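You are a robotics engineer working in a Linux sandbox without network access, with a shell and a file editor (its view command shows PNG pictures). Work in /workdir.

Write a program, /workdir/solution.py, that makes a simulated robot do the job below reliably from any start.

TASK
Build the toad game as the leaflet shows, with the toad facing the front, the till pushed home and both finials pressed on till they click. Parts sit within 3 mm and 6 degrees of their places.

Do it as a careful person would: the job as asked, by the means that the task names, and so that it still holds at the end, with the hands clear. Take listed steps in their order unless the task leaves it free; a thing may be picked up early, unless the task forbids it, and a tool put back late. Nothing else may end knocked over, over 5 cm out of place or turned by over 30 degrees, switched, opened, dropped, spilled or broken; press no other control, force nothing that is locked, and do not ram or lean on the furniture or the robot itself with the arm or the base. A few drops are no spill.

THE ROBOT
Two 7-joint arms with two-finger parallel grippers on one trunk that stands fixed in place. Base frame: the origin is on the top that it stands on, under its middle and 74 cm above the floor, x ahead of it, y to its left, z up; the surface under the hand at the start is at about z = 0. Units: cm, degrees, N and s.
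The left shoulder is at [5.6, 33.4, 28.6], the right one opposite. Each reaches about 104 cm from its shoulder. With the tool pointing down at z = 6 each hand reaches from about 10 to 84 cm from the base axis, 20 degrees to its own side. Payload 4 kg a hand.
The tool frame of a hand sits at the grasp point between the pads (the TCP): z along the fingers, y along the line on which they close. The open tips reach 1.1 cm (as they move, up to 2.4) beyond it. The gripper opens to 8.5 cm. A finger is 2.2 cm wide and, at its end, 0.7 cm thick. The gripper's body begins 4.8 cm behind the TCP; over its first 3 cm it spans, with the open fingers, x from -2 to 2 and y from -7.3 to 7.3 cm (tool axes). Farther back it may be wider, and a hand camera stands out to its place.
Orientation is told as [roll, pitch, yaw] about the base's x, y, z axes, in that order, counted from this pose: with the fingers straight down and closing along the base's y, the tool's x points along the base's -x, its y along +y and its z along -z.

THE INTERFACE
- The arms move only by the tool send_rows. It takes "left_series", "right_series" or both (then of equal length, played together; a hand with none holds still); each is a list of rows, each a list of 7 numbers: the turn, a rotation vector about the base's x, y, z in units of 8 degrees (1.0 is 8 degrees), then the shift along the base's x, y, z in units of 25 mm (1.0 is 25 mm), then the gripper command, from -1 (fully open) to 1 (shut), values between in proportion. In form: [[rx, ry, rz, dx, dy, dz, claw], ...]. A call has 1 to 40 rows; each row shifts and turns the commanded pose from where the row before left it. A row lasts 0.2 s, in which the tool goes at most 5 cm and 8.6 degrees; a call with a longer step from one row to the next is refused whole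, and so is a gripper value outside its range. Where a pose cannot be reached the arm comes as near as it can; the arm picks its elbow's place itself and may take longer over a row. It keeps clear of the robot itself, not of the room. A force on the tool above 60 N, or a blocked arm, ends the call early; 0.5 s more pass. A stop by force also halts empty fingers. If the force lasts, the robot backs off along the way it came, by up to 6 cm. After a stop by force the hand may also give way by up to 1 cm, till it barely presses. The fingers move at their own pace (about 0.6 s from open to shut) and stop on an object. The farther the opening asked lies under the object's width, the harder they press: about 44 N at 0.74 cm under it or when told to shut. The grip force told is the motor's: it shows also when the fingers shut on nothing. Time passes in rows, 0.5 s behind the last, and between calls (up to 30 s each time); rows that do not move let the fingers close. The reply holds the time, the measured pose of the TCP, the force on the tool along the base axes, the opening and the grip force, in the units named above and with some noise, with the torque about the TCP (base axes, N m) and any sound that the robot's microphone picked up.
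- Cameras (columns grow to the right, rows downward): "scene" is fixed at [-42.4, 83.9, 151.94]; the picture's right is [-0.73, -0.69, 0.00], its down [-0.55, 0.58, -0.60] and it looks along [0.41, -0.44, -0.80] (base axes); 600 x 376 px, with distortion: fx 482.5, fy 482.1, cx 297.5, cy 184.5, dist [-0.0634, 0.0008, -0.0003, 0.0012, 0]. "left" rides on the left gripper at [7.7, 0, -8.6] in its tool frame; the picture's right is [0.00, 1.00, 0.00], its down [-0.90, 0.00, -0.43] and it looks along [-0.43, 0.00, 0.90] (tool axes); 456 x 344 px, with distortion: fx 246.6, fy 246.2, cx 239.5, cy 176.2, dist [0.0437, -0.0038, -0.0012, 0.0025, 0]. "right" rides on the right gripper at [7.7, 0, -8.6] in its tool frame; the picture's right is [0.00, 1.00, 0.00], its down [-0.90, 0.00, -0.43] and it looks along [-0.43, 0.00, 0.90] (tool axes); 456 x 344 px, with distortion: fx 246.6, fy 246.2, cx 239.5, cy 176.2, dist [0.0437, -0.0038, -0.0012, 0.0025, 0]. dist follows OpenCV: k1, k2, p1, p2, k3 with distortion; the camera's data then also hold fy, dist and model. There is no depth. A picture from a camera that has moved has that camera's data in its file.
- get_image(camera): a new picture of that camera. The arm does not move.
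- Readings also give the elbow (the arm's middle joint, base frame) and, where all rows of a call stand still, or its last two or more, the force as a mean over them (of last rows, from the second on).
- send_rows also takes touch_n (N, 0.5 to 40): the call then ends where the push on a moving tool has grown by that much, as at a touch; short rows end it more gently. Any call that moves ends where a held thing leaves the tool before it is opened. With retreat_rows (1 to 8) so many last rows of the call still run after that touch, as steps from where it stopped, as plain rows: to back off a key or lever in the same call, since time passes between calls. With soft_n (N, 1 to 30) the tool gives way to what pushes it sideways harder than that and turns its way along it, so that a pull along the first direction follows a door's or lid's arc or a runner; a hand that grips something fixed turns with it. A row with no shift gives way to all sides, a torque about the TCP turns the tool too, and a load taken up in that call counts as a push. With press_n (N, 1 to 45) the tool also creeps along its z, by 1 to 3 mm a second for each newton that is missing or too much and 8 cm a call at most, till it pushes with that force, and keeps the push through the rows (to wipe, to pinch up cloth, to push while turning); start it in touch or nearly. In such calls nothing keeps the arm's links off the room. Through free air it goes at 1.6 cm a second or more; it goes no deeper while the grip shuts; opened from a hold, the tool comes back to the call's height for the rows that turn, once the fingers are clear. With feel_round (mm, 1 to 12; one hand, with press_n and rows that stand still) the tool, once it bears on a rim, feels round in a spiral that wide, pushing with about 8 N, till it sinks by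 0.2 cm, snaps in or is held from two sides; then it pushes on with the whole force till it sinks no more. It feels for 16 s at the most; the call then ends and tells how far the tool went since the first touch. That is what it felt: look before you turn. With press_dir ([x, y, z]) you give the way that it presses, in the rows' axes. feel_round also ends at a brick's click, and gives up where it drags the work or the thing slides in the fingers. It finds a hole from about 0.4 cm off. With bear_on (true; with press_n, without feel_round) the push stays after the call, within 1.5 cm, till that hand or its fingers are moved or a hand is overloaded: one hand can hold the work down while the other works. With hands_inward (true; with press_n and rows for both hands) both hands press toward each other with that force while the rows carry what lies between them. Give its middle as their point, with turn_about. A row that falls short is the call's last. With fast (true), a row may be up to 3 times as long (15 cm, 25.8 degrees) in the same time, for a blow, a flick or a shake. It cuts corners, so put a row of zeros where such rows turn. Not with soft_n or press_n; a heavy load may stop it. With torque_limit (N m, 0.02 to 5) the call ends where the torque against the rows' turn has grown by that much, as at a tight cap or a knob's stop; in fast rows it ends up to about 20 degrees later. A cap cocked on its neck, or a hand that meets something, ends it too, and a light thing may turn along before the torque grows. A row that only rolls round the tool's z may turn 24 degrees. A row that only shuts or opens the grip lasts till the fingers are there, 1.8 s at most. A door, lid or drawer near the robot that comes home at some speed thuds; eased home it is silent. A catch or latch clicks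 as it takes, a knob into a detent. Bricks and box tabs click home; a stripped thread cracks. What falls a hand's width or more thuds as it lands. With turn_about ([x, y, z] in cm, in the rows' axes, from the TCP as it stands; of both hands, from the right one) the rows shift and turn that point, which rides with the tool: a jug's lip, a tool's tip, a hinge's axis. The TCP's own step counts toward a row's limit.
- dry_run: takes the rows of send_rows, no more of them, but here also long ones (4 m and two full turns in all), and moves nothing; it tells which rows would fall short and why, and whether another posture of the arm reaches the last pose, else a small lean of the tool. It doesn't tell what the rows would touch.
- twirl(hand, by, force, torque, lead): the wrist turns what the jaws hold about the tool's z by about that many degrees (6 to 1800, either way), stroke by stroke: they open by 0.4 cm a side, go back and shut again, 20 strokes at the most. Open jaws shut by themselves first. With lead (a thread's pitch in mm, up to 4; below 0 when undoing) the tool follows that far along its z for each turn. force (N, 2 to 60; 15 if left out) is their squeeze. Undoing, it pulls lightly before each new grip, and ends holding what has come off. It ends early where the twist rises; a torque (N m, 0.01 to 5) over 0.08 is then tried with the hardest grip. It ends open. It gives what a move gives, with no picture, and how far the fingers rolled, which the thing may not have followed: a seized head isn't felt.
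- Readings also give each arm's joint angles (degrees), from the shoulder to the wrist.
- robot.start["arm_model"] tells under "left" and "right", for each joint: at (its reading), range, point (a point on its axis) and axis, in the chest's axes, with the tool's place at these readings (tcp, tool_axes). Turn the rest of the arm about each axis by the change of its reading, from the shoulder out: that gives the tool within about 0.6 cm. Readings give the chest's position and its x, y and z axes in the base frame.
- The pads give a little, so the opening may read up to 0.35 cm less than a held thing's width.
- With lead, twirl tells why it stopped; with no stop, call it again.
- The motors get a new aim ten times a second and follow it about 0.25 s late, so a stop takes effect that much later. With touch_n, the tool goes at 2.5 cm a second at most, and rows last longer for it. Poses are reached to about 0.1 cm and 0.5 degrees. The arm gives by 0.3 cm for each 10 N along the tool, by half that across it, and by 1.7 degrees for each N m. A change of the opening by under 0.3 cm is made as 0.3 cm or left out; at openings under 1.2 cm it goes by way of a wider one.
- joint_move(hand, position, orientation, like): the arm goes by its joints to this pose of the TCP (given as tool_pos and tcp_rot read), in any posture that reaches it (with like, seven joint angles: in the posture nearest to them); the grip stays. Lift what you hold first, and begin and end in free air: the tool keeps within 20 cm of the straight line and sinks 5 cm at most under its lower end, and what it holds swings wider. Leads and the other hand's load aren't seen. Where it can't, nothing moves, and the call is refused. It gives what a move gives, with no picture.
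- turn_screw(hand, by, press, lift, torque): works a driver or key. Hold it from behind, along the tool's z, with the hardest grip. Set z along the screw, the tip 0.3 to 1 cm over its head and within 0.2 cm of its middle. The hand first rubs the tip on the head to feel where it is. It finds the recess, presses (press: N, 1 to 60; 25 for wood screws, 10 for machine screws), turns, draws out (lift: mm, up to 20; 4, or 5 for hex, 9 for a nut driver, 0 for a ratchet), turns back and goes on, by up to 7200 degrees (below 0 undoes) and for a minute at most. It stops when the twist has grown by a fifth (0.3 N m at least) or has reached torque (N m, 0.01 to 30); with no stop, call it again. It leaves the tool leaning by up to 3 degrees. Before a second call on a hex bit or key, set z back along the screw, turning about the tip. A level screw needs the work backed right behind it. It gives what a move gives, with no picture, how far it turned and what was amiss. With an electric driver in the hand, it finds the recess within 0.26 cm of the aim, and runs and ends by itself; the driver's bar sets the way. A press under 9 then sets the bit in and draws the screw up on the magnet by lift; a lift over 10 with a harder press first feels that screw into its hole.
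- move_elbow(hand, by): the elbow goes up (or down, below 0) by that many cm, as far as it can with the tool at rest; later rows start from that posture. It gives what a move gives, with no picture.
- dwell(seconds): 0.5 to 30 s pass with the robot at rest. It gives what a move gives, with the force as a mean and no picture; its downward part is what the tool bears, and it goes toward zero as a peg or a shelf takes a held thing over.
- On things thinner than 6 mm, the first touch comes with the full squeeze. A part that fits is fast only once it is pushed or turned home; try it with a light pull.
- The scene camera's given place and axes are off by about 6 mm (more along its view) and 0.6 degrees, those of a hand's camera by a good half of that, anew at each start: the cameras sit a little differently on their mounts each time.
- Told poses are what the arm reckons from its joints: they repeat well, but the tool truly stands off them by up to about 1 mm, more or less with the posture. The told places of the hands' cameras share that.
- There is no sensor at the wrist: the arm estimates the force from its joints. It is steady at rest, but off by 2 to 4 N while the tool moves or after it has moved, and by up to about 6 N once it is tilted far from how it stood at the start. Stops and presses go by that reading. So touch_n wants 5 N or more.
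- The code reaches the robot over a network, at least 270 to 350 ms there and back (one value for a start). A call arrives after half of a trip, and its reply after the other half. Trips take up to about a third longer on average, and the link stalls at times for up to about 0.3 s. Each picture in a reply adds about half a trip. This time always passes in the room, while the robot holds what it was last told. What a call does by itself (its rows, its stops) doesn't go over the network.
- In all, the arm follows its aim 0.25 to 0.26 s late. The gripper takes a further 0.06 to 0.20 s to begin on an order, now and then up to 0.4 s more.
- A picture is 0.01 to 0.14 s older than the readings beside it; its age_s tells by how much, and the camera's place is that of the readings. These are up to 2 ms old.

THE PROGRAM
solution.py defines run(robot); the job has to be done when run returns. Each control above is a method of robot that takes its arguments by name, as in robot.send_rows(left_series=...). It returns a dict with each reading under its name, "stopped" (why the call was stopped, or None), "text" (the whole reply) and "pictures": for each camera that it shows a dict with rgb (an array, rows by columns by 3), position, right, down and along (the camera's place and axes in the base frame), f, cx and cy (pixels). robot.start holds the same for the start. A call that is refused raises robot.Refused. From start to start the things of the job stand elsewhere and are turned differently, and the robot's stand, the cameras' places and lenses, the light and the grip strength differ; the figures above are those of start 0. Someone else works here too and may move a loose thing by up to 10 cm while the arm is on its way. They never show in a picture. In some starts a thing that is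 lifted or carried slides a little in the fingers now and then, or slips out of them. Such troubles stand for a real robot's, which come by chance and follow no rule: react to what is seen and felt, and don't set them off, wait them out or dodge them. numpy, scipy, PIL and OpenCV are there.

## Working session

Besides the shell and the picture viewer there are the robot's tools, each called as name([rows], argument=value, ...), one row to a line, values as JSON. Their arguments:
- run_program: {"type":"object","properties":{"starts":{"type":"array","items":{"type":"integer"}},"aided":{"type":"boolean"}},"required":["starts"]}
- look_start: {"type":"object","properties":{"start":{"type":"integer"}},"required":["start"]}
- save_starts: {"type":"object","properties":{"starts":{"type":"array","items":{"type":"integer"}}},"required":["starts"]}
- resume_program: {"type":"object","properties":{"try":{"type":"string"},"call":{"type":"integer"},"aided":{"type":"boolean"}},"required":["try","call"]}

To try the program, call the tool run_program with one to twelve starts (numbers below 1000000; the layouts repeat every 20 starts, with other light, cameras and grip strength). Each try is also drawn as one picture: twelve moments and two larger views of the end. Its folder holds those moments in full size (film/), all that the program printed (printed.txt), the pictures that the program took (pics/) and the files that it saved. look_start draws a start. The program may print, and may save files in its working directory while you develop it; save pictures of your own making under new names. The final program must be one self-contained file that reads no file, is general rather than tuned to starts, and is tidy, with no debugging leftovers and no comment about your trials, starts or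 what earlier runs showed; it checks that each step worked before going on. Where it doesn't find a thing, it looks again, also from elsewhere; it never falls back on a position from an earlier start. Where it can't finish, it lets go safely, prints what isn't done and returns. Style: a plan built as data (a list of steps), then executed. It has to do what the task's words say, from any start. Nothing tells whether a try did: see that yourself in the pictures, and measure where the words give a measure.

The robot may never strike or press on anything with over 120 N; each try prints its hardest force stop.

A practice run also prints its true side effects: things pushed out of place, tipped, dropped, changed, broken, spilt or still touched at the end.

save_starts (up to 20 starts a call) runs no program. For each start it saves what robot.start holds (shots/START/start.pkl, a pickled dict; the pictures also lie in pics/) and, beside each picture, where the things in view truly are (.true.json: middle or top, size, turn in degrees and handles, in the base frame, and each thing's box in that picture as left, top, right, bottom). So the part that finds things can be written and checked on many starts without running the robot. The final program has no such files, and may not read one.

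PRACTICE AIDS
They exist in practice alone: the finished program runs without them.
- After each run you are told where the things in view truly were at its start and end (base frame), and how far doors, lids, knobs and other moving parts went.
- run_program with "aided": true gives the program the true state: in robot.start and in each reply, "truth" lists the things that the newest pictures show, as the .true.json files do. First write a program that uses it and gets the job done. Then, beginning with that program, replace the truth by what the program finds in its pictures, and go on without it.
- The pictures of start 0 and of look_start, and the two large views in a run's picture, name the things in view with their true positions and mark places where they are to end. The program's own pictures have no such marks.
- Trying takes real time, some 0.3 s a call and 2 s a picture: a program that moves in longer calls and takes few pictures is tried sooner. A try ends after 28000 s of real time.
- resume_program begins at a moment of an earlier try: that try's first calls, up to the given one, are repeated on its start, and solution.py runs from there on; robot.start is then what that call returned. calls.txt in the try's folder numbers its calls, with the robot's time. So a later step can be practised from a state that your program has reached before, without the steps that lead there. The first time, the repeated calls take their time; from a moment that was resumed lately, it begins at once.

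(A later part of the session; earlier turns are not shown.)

View /workdir/runs/029_start199/film.png

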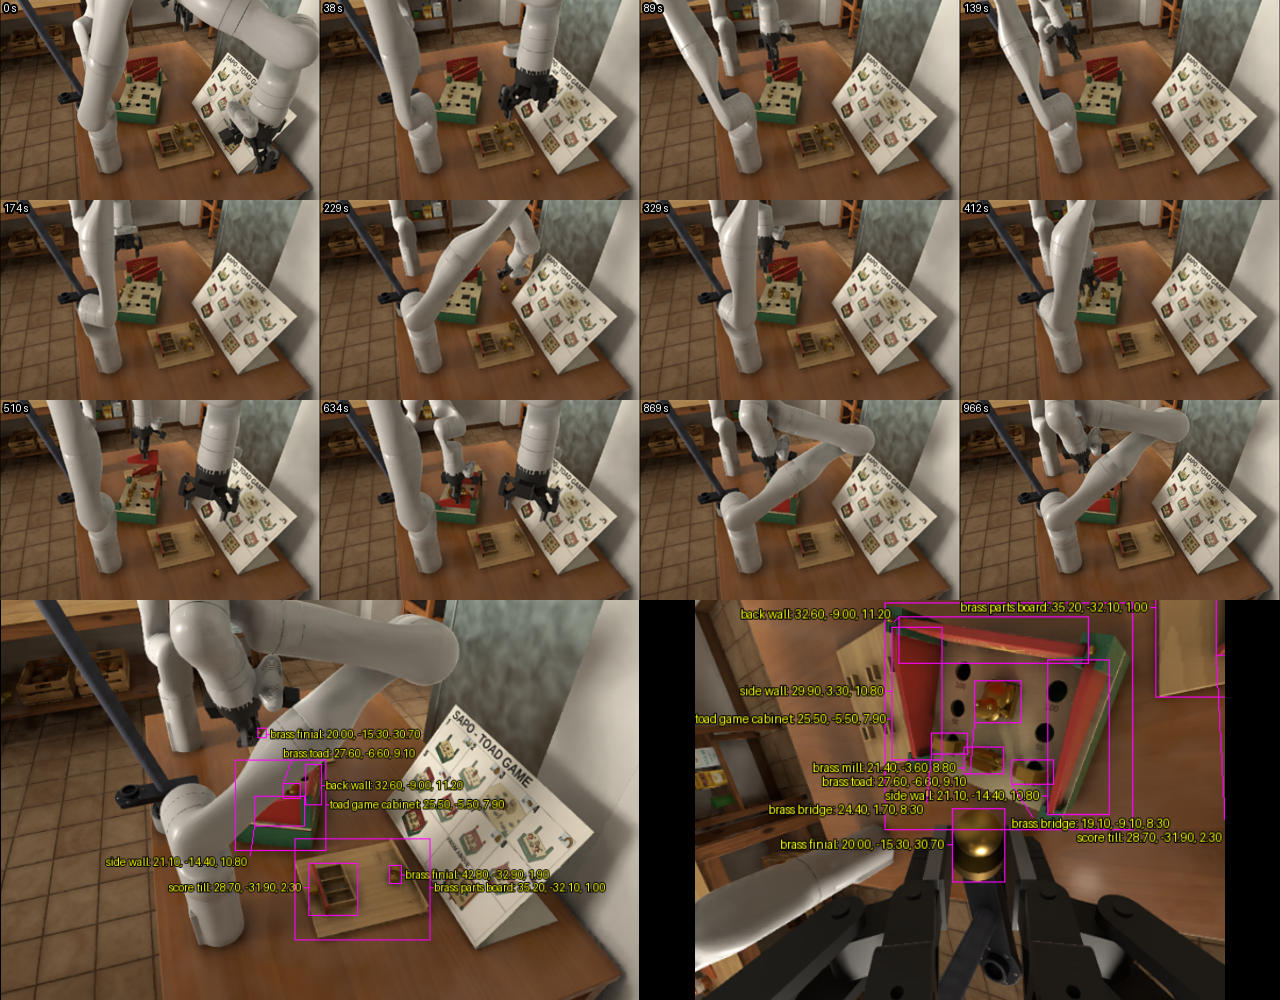

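```bash
cd /workdir && ls && wc -l src/* && cat src/l_arm.py
```

```text
build.py
cases.py
chk.py
dev.py
e1.py
e2.py
e3.py
e4.py
ed.py
ex1.py
exp_small.py
geo.py
lg.sh
lib0.py
lib1.py
lib2.py
m1.py
m2.py
m3.py
m4.py
m5.py
m6.py
m7.py
m8.py
m9.py
mk.py
pics
runs
shots
solution.py
src
src_014
src_016
src_017
src_018
src_018pre
src_019
src_021
src_022
src_023
src_028
start0
t1.py
t10.py
t100.py
t101.py
t102.py
t103.py
t104.py
t105.py
t106.py
t107.py
t108.py
t109.py
t11.py
t110.py
t111.py
t12.py
t13.py
t14.py
t15.py
t16.py
t17.py
t18.py
t19.py
t2.py
t20.py
t21.py
t22.py
t23.py
t24.py
t25.py
t26.py
t27.py
t3.py
t30.py
t31.py
t32.py
t33.py
t34.py
t35.py
t36.py
t37.py
t38.py
t39.py
t4.py
t40.py
t41.py
t42.py
t43.py
t44.py
t45.py
t5.py
t50.py
t51.py
t52.py
t53.py
t6.py
t60.py
t61.py
t62.py
t63.py
t64.py
t7.py
t70.py
t71.py
t72.py
t73.py
t74.py
t75.py
t76.py
t77.py
t78.py
t8.py
t80.py
t81.py
t82.py
t83.py
t84.py
t85.py
t86.py
t87.py
t88.py
t89.py
t9.py
t90.py
t91.py
t92.py
t93.py
t94.py
t95.py
t96.py
t97.py
t98.py
t99.py
t_kin.py
tmp
viz.py
    94 src/a_base.py
   153 src/b_shape.py
   185 src/c2_parts.py
    71 src/c_models.py
   392 src/d_view.py
   285 src/e_scene.py
    72 src/k_kin.py
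   165 src/l_arm.py
   263 src/m_plan.py
   184 src/n_job.py
   480 src/o_build.py
   168 src/z_dev.py
  2512 total
# ---------------------------------------------------------------------------
# One arm
# ---------------------------------------------------------------------------

OPEN, SHUT = 8.5, 0.0
EMPTY = 0.25    # the opening under which the fingers hold nothing
TOUCH = 7       # the force that counts as a touch


class Setback(Exception):
    """Something didn't go as planned."""


def raised(pose, height):
    """The pose, lifted to at least this height."""
    return shift(0, 0, max(0, height - pose[2, 3])) @ pose


def between(start, goal, pace):
    """Poses that lead from one pose to another in steps of a row."""
    distance, angle = apart(start, goal)
    count = int(np.ceil(max(distance / pace, angle / 7.5, 1)))
    return [blend(start, goal, share) for share in np.arange(1, count + 1) / count]


class Arm:
    """Moves a hand and keeps its latest readings.

    `tool` is the measured pose and `sent` the pose that the arm has been told to hold.
    A part in the hand is `part`, held by `grip`.
    """

    def __init__(self, robot, side):
        self.robot, self.side = robot, side
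        self.outward = 1 if side == "left" else -1
        self.opening, self.parked = OPEN, False
        self.part = self.grip = self.other = None
        self.offset = np.zeros(3)
        self.read(robot.start)
        chest = shift(robot.start["chest position"])
        chest[:3, :3] = np.array(robot.start["chest axes"]).T
        self.chain = Chain(robot.start["arm_model"][side], chest)
        self.camera = Camera(robot.start["pictures"][side], self.tool)

    def read(self, reply, sent=None):
        self.tool = shift(reply[f"{self.side}_tool_pos"] + self.offset)
        self.tool[:3, :3] = Rotation.from_euler("xyz", reply[f"{self.side}_tcp_rot"], degrees=True).as_matrix()
        self.sent = self.tool = self.tool @ DOWN
        self.angles, self.elbow = np.array(reply[f"{self.side}_joint angles"]), np.array(reply[f"{self.side}_elbow"])
        self.gap, self.force = reply[f"{self.side}_finger_gap"], np.array(reply[f"{self.side}_ft_force"])
        self.stopped, self.clock = reply["stopped"], reply["clock"]
        self.heard = " ".join(line for line in reply["text"].splitlines() if line.startswith("heard"))
        if sent is not None and not self.stopped and self.at(sent, 0.25, 0.7):
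            self.sent = shift((self.tool - sent)[:3, 3] / 2) @ sent
        if self.part:
            self.part.pose = self.tool @ inv(self.grip.tool)
            if self.gap < EMPTY:
                name, self.part.lost, self.part = self.part.kind.name, True, None
                raise Setback(f"the {name} slipped out of the fingers")

    def look(self):
        return View(self.robot.get_image(camera=self.side)["pictures"][self.side], self.camera, self.gap, self.tool)

    def reconcile(self, views):
        """The tool's readings are off by a fixed shift. Views with the hand turned tell it from the camera's mount."""
        rows = np.vstack([np.c_[view.reading[:3, :3], X, Y] for view in views])
        answer = np.linalg.lstsq(rows, np.ravel([(view.told - view.reading)[:3, 3] for view in views]), rcond=None)[0]
        turns = Rotation.from_matrix([view.reading[:3, :3].T @ view.told[:3, :3] for view in views])
        self.camera.mount = shift(answer[:3]) @ turn(turns.mean().as_rotvec(degrees=True))
        offset = np.r_[answer[3:], 0]
        self.offset, self.tool, self.sent = self.offset + offset, shift(offset) @ self.tool, shift(offset) @ self.sent
        for view in views:
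            view.develop()

    def at(self, pose, distance=0.5, angle=1.0):
        return within(self.tool, pose, distance, angle)

    def fits(self, grip):
        """Whether the fingers stand as they do on a part that is so gripped."""
        return abs(self.gap - grip.width + 0.05) < (0.45 if grip.rough else 0.22)

    def play(self, poses, **options):
        """Sends the hand through poses that lie a row apart. False if it was stopped or fell short."""
        for first in range(0, len(poses), 40):
            chunk = poses[first:first + 40]
            rows = [[*(rotvec(b @ inv(a)) / 8).tolist(), *((b - a)[:3, 3] / 2.5).tolist(), 1 - 2 * self.opening / OPEN]
                    for a, b in zip([self.sent] + chunk, chunk)]
            self.read(self.robot.send_rows(**{f"{self.side}_series": rows}, **options), chunk[-1])
            if self.stopped or not self.at(chunk[-1], 2, 3):
                return False
        return True

    def glide(self, goal, pace=3.5, **options):
        return self.play(between(self.sent, goal, pace), **options)

    def go(self, goal, pace=3.5, **options):
        """Goes straight to a pose in free air."""
        if self.glide(goal, pace, **options) and not self.at(goal, 0.25) and length(self.force) < TOUCH + 2:
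            self.glide(goal, pace, **options)
        if self.stopped or not self.at(goal):
            raise Setback(f"the {self.side} hand didn't get where it was sent")

    def move(self, offset, pace=3.5):
        self.go(shift(offset) @ self.sent, pace)

    def feel(self, goal, pace=0.4, touch=TOUCH):
        """Goes toward a pose till the hand meets something; a touch that gives way again doesn't count."""
        for _ in range(4):
            before = self.tool
            if self.glide(goal, pace, touch_n=touch) or self.at(before, 0.08):
                break

    def press(self, force, rows=3, **options):
        """Pushes along the tool, then lets the push off."""
        self.play([self.sent] * rows, press_n=force, **options)
        heard = self.heard
        self.glide(self.sent @ shift(0, 0, -0.03 * force - 0.3), 1)
        return heard

    def close_in(self, goal):
        """Goes to a pose nearby as exactly as the arm can. It skips very small steps, hence the detours."""
        self.go(goal, 1.5)
        for _ in range(3):
            error = goal - self.tool
            if length(error[:2, 3]) > 0.06 or abs(error[2, 3]) > 0.1 or abs(rotvec(inv(goal) @ self.tool)[2]) > 0.15:
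                self.play([shift(0, 0, 0.2) @ goal @ turn(Z, 0.7), goal])

    def set_fingers(self, opening):
        self.opening = min(opening, OPEN)
        self.play([self.sent])

    def swing(self, goal):
        """Poses that lead straight to the goal, rolling the way that ends in an easy posture; and that posture."""
        postures = self.chain.postures(goal)
        if not postures:
            raise Setback(f"a place is out of the {self.side} arm's reach")
        posture = min(postures, key=lambda angles: self.chain.strain(angles) + abs(angles[6] - self.angles[6]) / 300)
        unrolled = align(self.sent[:3, 2], goal[:3, 2]) @ self.sent
        unrolled[:3, 3] = goal[:3, 3]
        wanted = posture[6] - self.chain.follow(unrolled, self.angles)[0][6]
        roll = rotvec(inv(unrolled) @ goal)[2]
        roll += 360 * np.round((wanted * self.chain.axes[6] @ self.chain.tool[:3, 2] - roll) / 360)
        distance, angle = apart(self.sent, unrolled)
        shares = np.linspace(0, 1, 2 + int(max(distance / (3.5 if self.part else 4.3), np.hypot(angle, roll) / 7.4)))
        return [blend(self.sent, unrolled, share) @ turn(Z, roll * share) for share in shares], posture

    def strain(self, tool):
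        """How awkward a pose is for this arm."""
        postures = self.chain.postures(tool)
        return self.chain.strain(postures[0]) + max(0, -self.outward * tool[1, 3]) / 25 if postures else np.inf

    def cramped(self, posture):
        return self.chain.strain(self.angles) > self.chain.strain(posture) + 1.2

    def twisted(self):
        """Whether the shoulder is wound so far from rest that rows would soon meet a joint's limit."""
        return abs(self.angles[2] - Chain.REST[2]) > 95 or abs(self.angles[0]) > 135

    def rearrange(self, goal, posture):
        """Goes by the joints, to take up an easy posture."""
        orientation = Rotation.from_matrix((goal @ DOWN)[:3, :3]).as_euler("xyz", degrees=True)
        self.read(self.robot.joint_move(hand=self.side, position=goal[:3, 3].tolist(),
                                        orientation=orientation.tolist(), like=posture.tolist()))
```

```bash
cd /workdir && cat src/k_kin.py && cat src/z_dev.py && cat build.py
```

```text
# ---------------------------------------------------------------------------
# Arm kinematics
# ---------------------------------------------------------------------------

class Chain:
    """The joints of one arm, used to choose postures well inside their ranges."""

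    REST = np.array([0.0, 20, -30, 90, 0, 70, 0])
    PULL = np.array([0.02, 0.1, 1.0, 0.0, 0.1, 0.05, 0.0])
    MARGIN = np.array([15.0, 15, 15, 5, 15, 8, 14])

    def __init__(self, model, chest):
        self.zero = np.array(model["at"])
        self.low, self.high = np.array(model["range"]).T
        self.points = apply(chest, model["point"])
        self.axes = unit(np.array(model["axis"]) @ chest[:3, :3].T)
        tool = shift(model["tcp"])
        tool[:3, :3] = Rotation.from_matrix(np.array(model["tool_axes"]).T).as_matrix()
        self.tool = chest @ tool

    def forward(self, angles):
        """Tool pose, and a point and an axis for each joint."""
        motion, points, axes = np.eye(4), [], []
        for point, axis, angle in zip(self.points, self.axes, angles - self.zero):
            points.append(apply(motion, point))
            axes.append(motion[:3, :3] @ axis)
            step = turn(axis, angle)
            step[:3, 3] = point - step[:3, :3] @ point
            motion = motion @ step
        return motion @ self.tool, np.array(points), np.array(axes)

    def follow(self, goal, angles, relax=False):
        """Angles near the given ones that come close to the goal, and whether they are a valid answer.

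        With relax, the spare freedom moves the arm toward its rest posture.
        """
        low, high = self.low + self.MARGIN, self.high - self.MARGIN
        for _ in range(60):
            pose, points, axes = self.forward(angles)
            error = np.r_[goal[:3, 3] - pose[:3, 3], rotvec(goal @ inv(pose)) / 2]
            jacobian = np.c_[np.radians(np.cross(axes, pose[:3, 3] - points)), axes / 2].T
            excess = np.clip(angles, low, high) - angles
            pull = self.PULL * 1e-3 * relax
            stiff = 0.05 * (excess != 0) * relax
            step = np.linalg.solve(30 * jacobian.T @ jacobian + np.diag(pull + stiff + 1e-3),
                                   30 * jacobian.T @ error + pull * (self.REST - angles) + stiff * excess)
            angles = angles + step * min(1, 25 / np.abs(step).max(initial=1e-9))
            if np.abs(step).max() < 0.3:
                break
        inside = np.all((angles > self.low + 1) & (angles < self.high - 1))
        return angles, inside and length(error) < 0.3

    def postures(self, goal):
        """Easy postures that reach the goal, the easiest first."""
        wrist = goal[:3, 3] - 31 * goal[:3, 2] - self.points[1]
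        seed = self.REST.copy()
        seed[0] = self.zero[0]
        _, points, axes = self.forward(seed)
        seed[0] += axes[0, 2] * ((heading(wrist) - heading(points[5] - points[1]) + 180) % 360 - 180)
        pose, _, axes = self.forward(seed)
        roll = rotvec(align(goal[:3, 2], pose[:3, 2]) @ goal @ inv(pose)) @ axes[6]
        answers = [self.follow(goal, np.r_[seed[:6], last], relax=True)
                   for last in (roll - 360, roll, roll + 360) if abs(last) < 235]
        return sorted((angles for angles, valid in answers if valid), key=self.strain)

    def strain(self, angles):
        room = np.minimum(angles - self.low, self.high - angles) / self.MARGIN
        straight_wrist = max(0, 1 - abs(angles[5]) / 20)
        return (self.PULL @ ((angles - self.REST) / 90) ** 2
                + np.sum(np.maximum(0, 1.3 - room) ** 2) + 2 * straight_wrist)


# ======================= DEV ONLY =======================
import pickle, time, traceback, sys
DEV = dict(n=0, truth=[], clock=0, calls=0, text='')
LOG = open('log.txt', 'w', buffering=1)
class Budget(BaseException): pass
def fmt(v, d=2): return '[' + ' '.join(f'{x:.{d}f}' for x in np.ravel(v)) + ']'
def caller(k=2):
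    f = sys._getframe(k); names = []
    while f and len(names) < 2:
        if f.f_code.co_name not in ('play', 'glide', 'go', 'move', 'wrapped', '<listcomp>', '<lambda>', 'dev_play', 'dev_look', 'dev_measure', 'settle', 'fit'): names.append(f.f_code.co_name)
        f = f.f_back
    return '<'.join(names)
def log(*a): _print(f"{DEV['clock']:.0f}#{DEV['calls']}", *a, file=LOG)
_print = print
def print(*a): log('SAY', *a); _print(f"{DEV['clock']:.0f}", *a)
class Spy:
    def __init__(s, r): s.r = r; s.start = r.start; s.Refused = r.Refused; DEV['keys'] = set(r.start); DEV['t0'] = r.start['clock']
    def __getattr__(s, n):
        def f(**k):
            DEV['calls'] += 1
            if DEV['clock'] - DEV['t0'] > MAX_CLOCK or DEV['n'] > MAX_LOOKS: raise Budget()
            if n == 'joint_move': log('try JM', k['hand'], fmt(k['position'], 0))
            d = getattr(s.r, n)(**k); DEV['clock'] = d.get('clock', DEV['clock']); DEV['reply'] = d; DEV['text'] = d.get('text', '')
            if n == 'get_image': DEV['truth'] = d.get('truth', [])
            if n == 'joint_move': log('JOINT_MOVE', k['hand'], fmt(k['position'], 0), fmt(k['like'], 0))
            return d
        return f
MAX_CLOCK, MAX_LOOKS = 3000, 380
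_play, _look, _measure, _run = Arm.play, Arm.look, measure, run
def dev_play(s, poses, **o):
    try: ok = _play(s, poses, **o)
    finally:
        extra = [l[:160] for l in DEV['text'].split('\n') if l.split(':')[0] not in DEV['keys'] and 'joints allow' not in l and 'mean force' not in l and 'changed by as much' not in l and l.strip()]
        log(s.side[0], caller(), len(poses), *[f'{k}={v}' for k, v in o.items() if k != 'touch_n'], fmt(s.tool[:3, 3]), 'e', fmt((poses[-1] - s.tool)[:3, 3]), f'{apart(s.tool, poses[-1])[1]:.1f}', 'F', fmt(s.force, 0), 'g', s.gap,
            *(['q', fmt(s.angles, 0)] if 'transit' in caller() else []), 'TOUCH' if s.stopped and 'changed by' in s.stopped else '', *extra)
    return ok
def truth_of(s):
    t = [t for t in DEV['truth'] if s.part and s.part.kind.name in t['name'].replace('toad game', '')]
    if not t: return ''
    t = min(t, key=lambda t: length(s.part.middle - t['centre']))
    return f"true-est {fmt(s.tool[:3, :3].T @ (t['centre'] - s.part.middle))} tilt {t['tilt']}/{slope(s.part.pose[:3, 2]):.1f} yaw {t['yaw']}/{heading(s.part.pose[:3, 0]):.1f}"
def dev_look(s):
    v = _look(s); DEV['n'] += 1; v.number = DEV['n']; p = DEV['reply']['pictures'][s.side]; B = DEV['builder']
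    pickle.dump(dict(picture=p, reading=s.tool, side=s.side, gap=s.gap, mount=s.camera.mount, error=s.camera.error, cream=s.camera.cream, truth=DEV['truth'], where=caller(), calls=DEV['calls'],
                     things=[(t.kind.name, t.pose) for t in [*B.scene.furnishing.values(), *B.scene.loose]], fitted=[(n, t.kind.name, t.seat) for n, t in B.scene.fitted.items()],
                     held=s.part and (s.part.kind.name, s.grip.tool, s.grip.width)), open(f"v{DEV['n']:03d}.pkl", 'wb'))
    log('LOOK', DEV['n'], s.side[0], caller(), truth_of(s))
    return v
def dev_measure(sightings, *a, **k):
    f = _measure(sightings, *a, **k); DEV['found'] = f; shape = sightings[0].shape
    name = [n for n, kind in {**FURNISHING, **KINDS}.items() if kind.shape is shape][0]
    if not any(n in caller() for n in ('follow', 'guess', 'gone')): log('   measure', name, caller(), fmt(f.values[:15] if len(f.values) > 6 else f.values), f'sup {f.support:.2f}')
    return f
Arm.play, Arm.look, measure = dev_play, dev_look, dev_measure
def wrap(cls, name, say):
    old = getattr(cls, name)
    def wrapped(s, *a, **k):
        t = time.process_time(); r = old(s, *a, **k); m = say(s, a, r)
        if m is not None: log('  ', name, m, f'({time.process_time() - t:.1f}s)' if time.process_time() - t > 1 else '')
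        return r
    setattr(cls, name, wrapped)
def spied(f):
    def g(shape, view, held, pads, blockers):
        t = time.process_time(); r = f(shape, view, held, pads, blockers); DEV['held'] = (r[1], time.process_time() - t); return r
    return g
follow_wall, follow_till = spied(follow_wall), spied(follow_till)
_track = Workshop.track_part
def dev_track(s, arm, *a, **k):
    g = arm.grip.tool
    try: _track(s, arm, *a, **k)
    finally:
        m = arm.part.shape.middle
        log('   held', arm.part.kind.name, 'moved', fmt(apply(inv(arm.grip.tool), m) - apply(inv(g), m)), fmt(rotvec(inv(arm.grip.tool) @ g), 1), f"sup {DEV['held'][0]:.2f}", truth_of(arm))
Workshop.track_part = dev_track
def save_state(s, a, r):
    sc = s.scene
    pickle.dump(dict(arms={m.side: (m.offset, m.camera.mount, m.camera.error, m.camera.cream, m.parked) for m in s.arms},
                     things=[(t.kind.name, t.pose) for t in [*sc.furnishing.values(), *sc.loose]], fitted=[(n, t.kind.name, t.seat) for n, t in sc.fitted.items()]), open(f"state{DEV['calls']}.pkl", 'wb'))
    return f'======== {a[0].name} {a[0].name in sc.fitted}'
wrap(Builder, 'advance', save_state)
RESUME = None
ONLY = []
if ONLY: PLAN[:] = [s for s in PLAN if s.name in ONLY]
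def restore(s):
    d = pickle.load(open(RESUME, 'rb')); sc = s.scene
    for m in s.arms:
        m.offset, m.camera.mount, m.camera.error, m.camera.cream, m.parked = d['arms'][m.side]; m.read(s.robot.start)
    for k, T in d['things']:
        if k in FURNISHING: sc.furnishing[k] = Thing(FURNISHING[k], T)
        else: sc.loose.append(Thing(KINDS[k], T))
    sc.fitted = {n: Fitted(KINDS[k], T, sc.furnishing['cabinet']) for n, k, T in d['fitted']}
    sc.fitted[d['fitted'][-1][0]].fast = not [p for p in PLAN if p.name == d['fitted'][-1][0]][0].finish
    s.surveyed = True
if RESUME: Workshop.survey = restore
wrap(Scene, 'offsets', lambda s, a, r: ' '.join(f'{k}{fmt(v)}' for k, v in r.items()))
_pick = Builder.pick_up
def dev_pick(s, c):
    log('PICK', c.part.kind.name, c.arm.side, 'g', [i for i, g in enumerate(c.part.kind.grips) if g is c.grip], c.grip.width, 'rough' * c.grip.rough, f'cost {c.cost:.1f} open {c.source.opening:.1f}', fmt(c.part.middle, 1), 'level' * c.part.level, f'lean {slope(-(c.source.pose @ c.grip.tool)[:3, 2]):.0f}')
    _pick(s, c)
    if c.part.kind.name == 'toad' and DEV.get('flip'):
        log('DROP flip', DEV['flip']); c.arm.grip = c.arm.grip._replace(tool=turn(Z, DEV.pop('flip')) @ c.arm.grip.tool)
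Builder.pick_up = dev_pick
wrap(Planner, 'dragging', lambda s, a, r: f'DROP drag {r and (r.arm.side, fmt(r.way[0][:3, 3], 1), fmt(r.way[-1][:3, 3], 1), round(apart(r.way[0], r.way[-1])[1]))}')
wrap(Planner, 'salvage', lambda s, a, r: f'DROP salvage {r and (r.arm.side, round(r.cost, 1))}')
wrap(Builder, 'short_by', lambda s, a, r: f'{r.mean():.2f} {r.min():.2f} {r.max():.2f}')
wrap(Scene, 'gone', lambda s, a, r: f'{a[0].kind.name} {r} {fmt(s.agreement(*a)[1:3])}' if r or s.agreement(*a).share < .4 and s.agreement(*a).seen > .5 else None)
wrap(Scene, 'find_parts', lambda s, a, r: ' '.join(f'{p.kind.name}{fmt(p.middle, 1)}/{slope(p.pose[:3, 2]):.0f}' for p in s.loose))
wrap(Scene, 'find_furnishing', lambda s, a, r: f'{a[0].name} {r and fmt(s.furnishing[a[0].name].middle, 1)}')
_explore = Workshop.explore
def dev_explore(s, point, *a, **k):
    known = [p for p in s.scene.loose if not p.lost]; n = DEV['n']; t = time.process_time()
    _explore(s, point, *a, **k)
    if k.get('thorough'):
        log('EXPLORED views', n + 1, DEV['n'], f'{time.process_time() - t:.0f}s')
        for p in s.scene.loose:
            if p not in known:
                T = [t for t in DEV['truth'] if p.kind.name in t['name'].replace('toad game', '')]
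                log('FOUND', p.kind.name, fmt(p.middle, 1), f'tilt {slope(p.pose[:3, 2]):.0f}', 'level' * p.level, 'true', [(t['centre'], t['tilt'], t['yaw']) for t in sorted(T, key=lambda t: length(p.middle - t['centre']))[:1]])
Workshop.explore = dev_explore
DROPS = {}
_transit = Workshop.transit
def dev_transit(s, arm, goal):
    name = arm.part and arm.part.kind.name
    if DROPS.get(name) and caller() .split('<')[0] in ('set_in', 'slide_down', 'slide_in'):
        share = DROPS[name].pop(0)
        if isinstance(share, str):
            sc = s.scene; rng = DEV['rng']; obs = sc.bodies(arm.part) + [Body(STAND, SAME)]; game = [Body(a, sc.cabinet @ b) for a, b in sc.game()]; best = None
            for _ in range(4000):
                q = apply(sc.cabinet, np.r_[rng.uniform(-1, 1, 2) * ((15, 13) if share == 'side' else (8.5, 6.5)), 0]); g = sc.ground(q)
                if (g == DECK) != (share == 'deck') or arm.outward * q[1] < -15: continue
                if share == 'deck' and np.abs(apply(inv(sc.cabinet), q)[0]) < 5 and apply(inv(sc.cabinet), q)[1] < 3.5: continue
                h = rng.uniform(0.4, 2.5 if share == 'side' else 7)
                R = turn(turn(Z, rng.uniform(0, 360))[:3, 0], rng.uniform(0, 50)) @ turn(Z, rng.uniform(0, 360)) @ DOWN
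                P = shift(q[0], q[1], g + h) @ resting(arm.part.shape, R @ inv(arm.grip.tool)); T = P @ arm.grip.tool
                c = clearance([Body(arm.part.shape, P)], game, 1)
                if c < 0.3 or share == 'side' and c > 0.6 or clearance([Body(arm.part.shape, P)], obs, 1) < 0.3: continue
                if room([shift(0, 0, l) @ T for l in (0, 3, 6, 10)], arm.gap + 1, obs) < 0.35 or arm.strain(T) > 3 or arm.strain(raised(T, 26)) > 3: continue
                if not best or h < best[0]: best = h, T
                if share == 'side' or h < 3: break
            if best:
                _transit(s, arm, best[1]); part = arm.part; log('DROP', share, name, fmt(apply(inv(sc.cabinet), part.middle), 1)); arm.part = None; arm.set_fingers(arm.gap + 1.0); part.lost = True
                arm.move(12 * Z, 1.5)
                raise Setback('dev drop')
        elif share is not None:
            path, _ = arm.swing(goal); h = s.crossing_height(arm, path)
            if share: 
                path = [raised(p, h) for p in path]; arm.play(between(arm.sent, path[0], 3.5) + path[:max(1, int(share * len(path)))])
            log('DROP', name, fmt(arm.part.middle, 1)); part = arm.part; arm.part = None; arm.set_fingers(arm.gap + 1.0); part.lost = True
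            raise Setback('dev drop')
    _transit(s, arm, goal)
Workshop.transit = dev_transit
_init = Workshop.__init__
def dev_init(s, robot):
    if RESUME: robot.start = {**robot.start, 'pictures': {c: robot.r.get_image(camera=c)['pictures'][c] for c in ('left', 'right')}}
    DEV['builder'] = s; _init(s, robot)
    if NEAR_TEST:
        DEV['rng'] = rng = np.random.default_rng(int(abs(robot.start['left_tool_pos'][0] * 1000 + robot.start['right_tool_pos'][1] * 100)))
        DROPS[str(rng.choice(['toad', 'mill', 'bridge', 'bridge']))] = ['side']; DROPS['finial'] = ['side', None, 'deck']
    if DROP_TEST:
        rng = np.random.default_rng(int(abs(robot.start['left_tool_pos'][0] * 1000 + robot.start['right_tool_pos'][1] * 100)))
        for n in DROP_TEST: DROPS.setdefault(str(rng.choice(n)), []).append(rng.choice([0, 0.01, 0.2, 0.4, 0.6]))
        DEV['flip'] = int(rng.choice([0, 0, 90, 180]))
DROP_TEST, NEAR_TEST = [], True
Workshop.__init__ = dev_init
def run(robot):
    try: _run(Spy(robot))
    except BaseException: print(traceback.format_exc()[-900:])
    log('END')
import sys,glob,os
files=sorted(glob.glob('/workdir/src/*.py'))
if 'final' in sys.argv: files=[f for f in files if 'z_dev' not in f]
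files.sort(key=lambda f:os.path.basename(f).replace('c2_','c_z'))
text='\n\n\n'.join(open(f).read().strip('\n') for f in files)+'\n'
compile(text,'solution.py','exec'); open('/workdir/solution.py','w').write(text); print(len(text.split('\n')),'lines')
```

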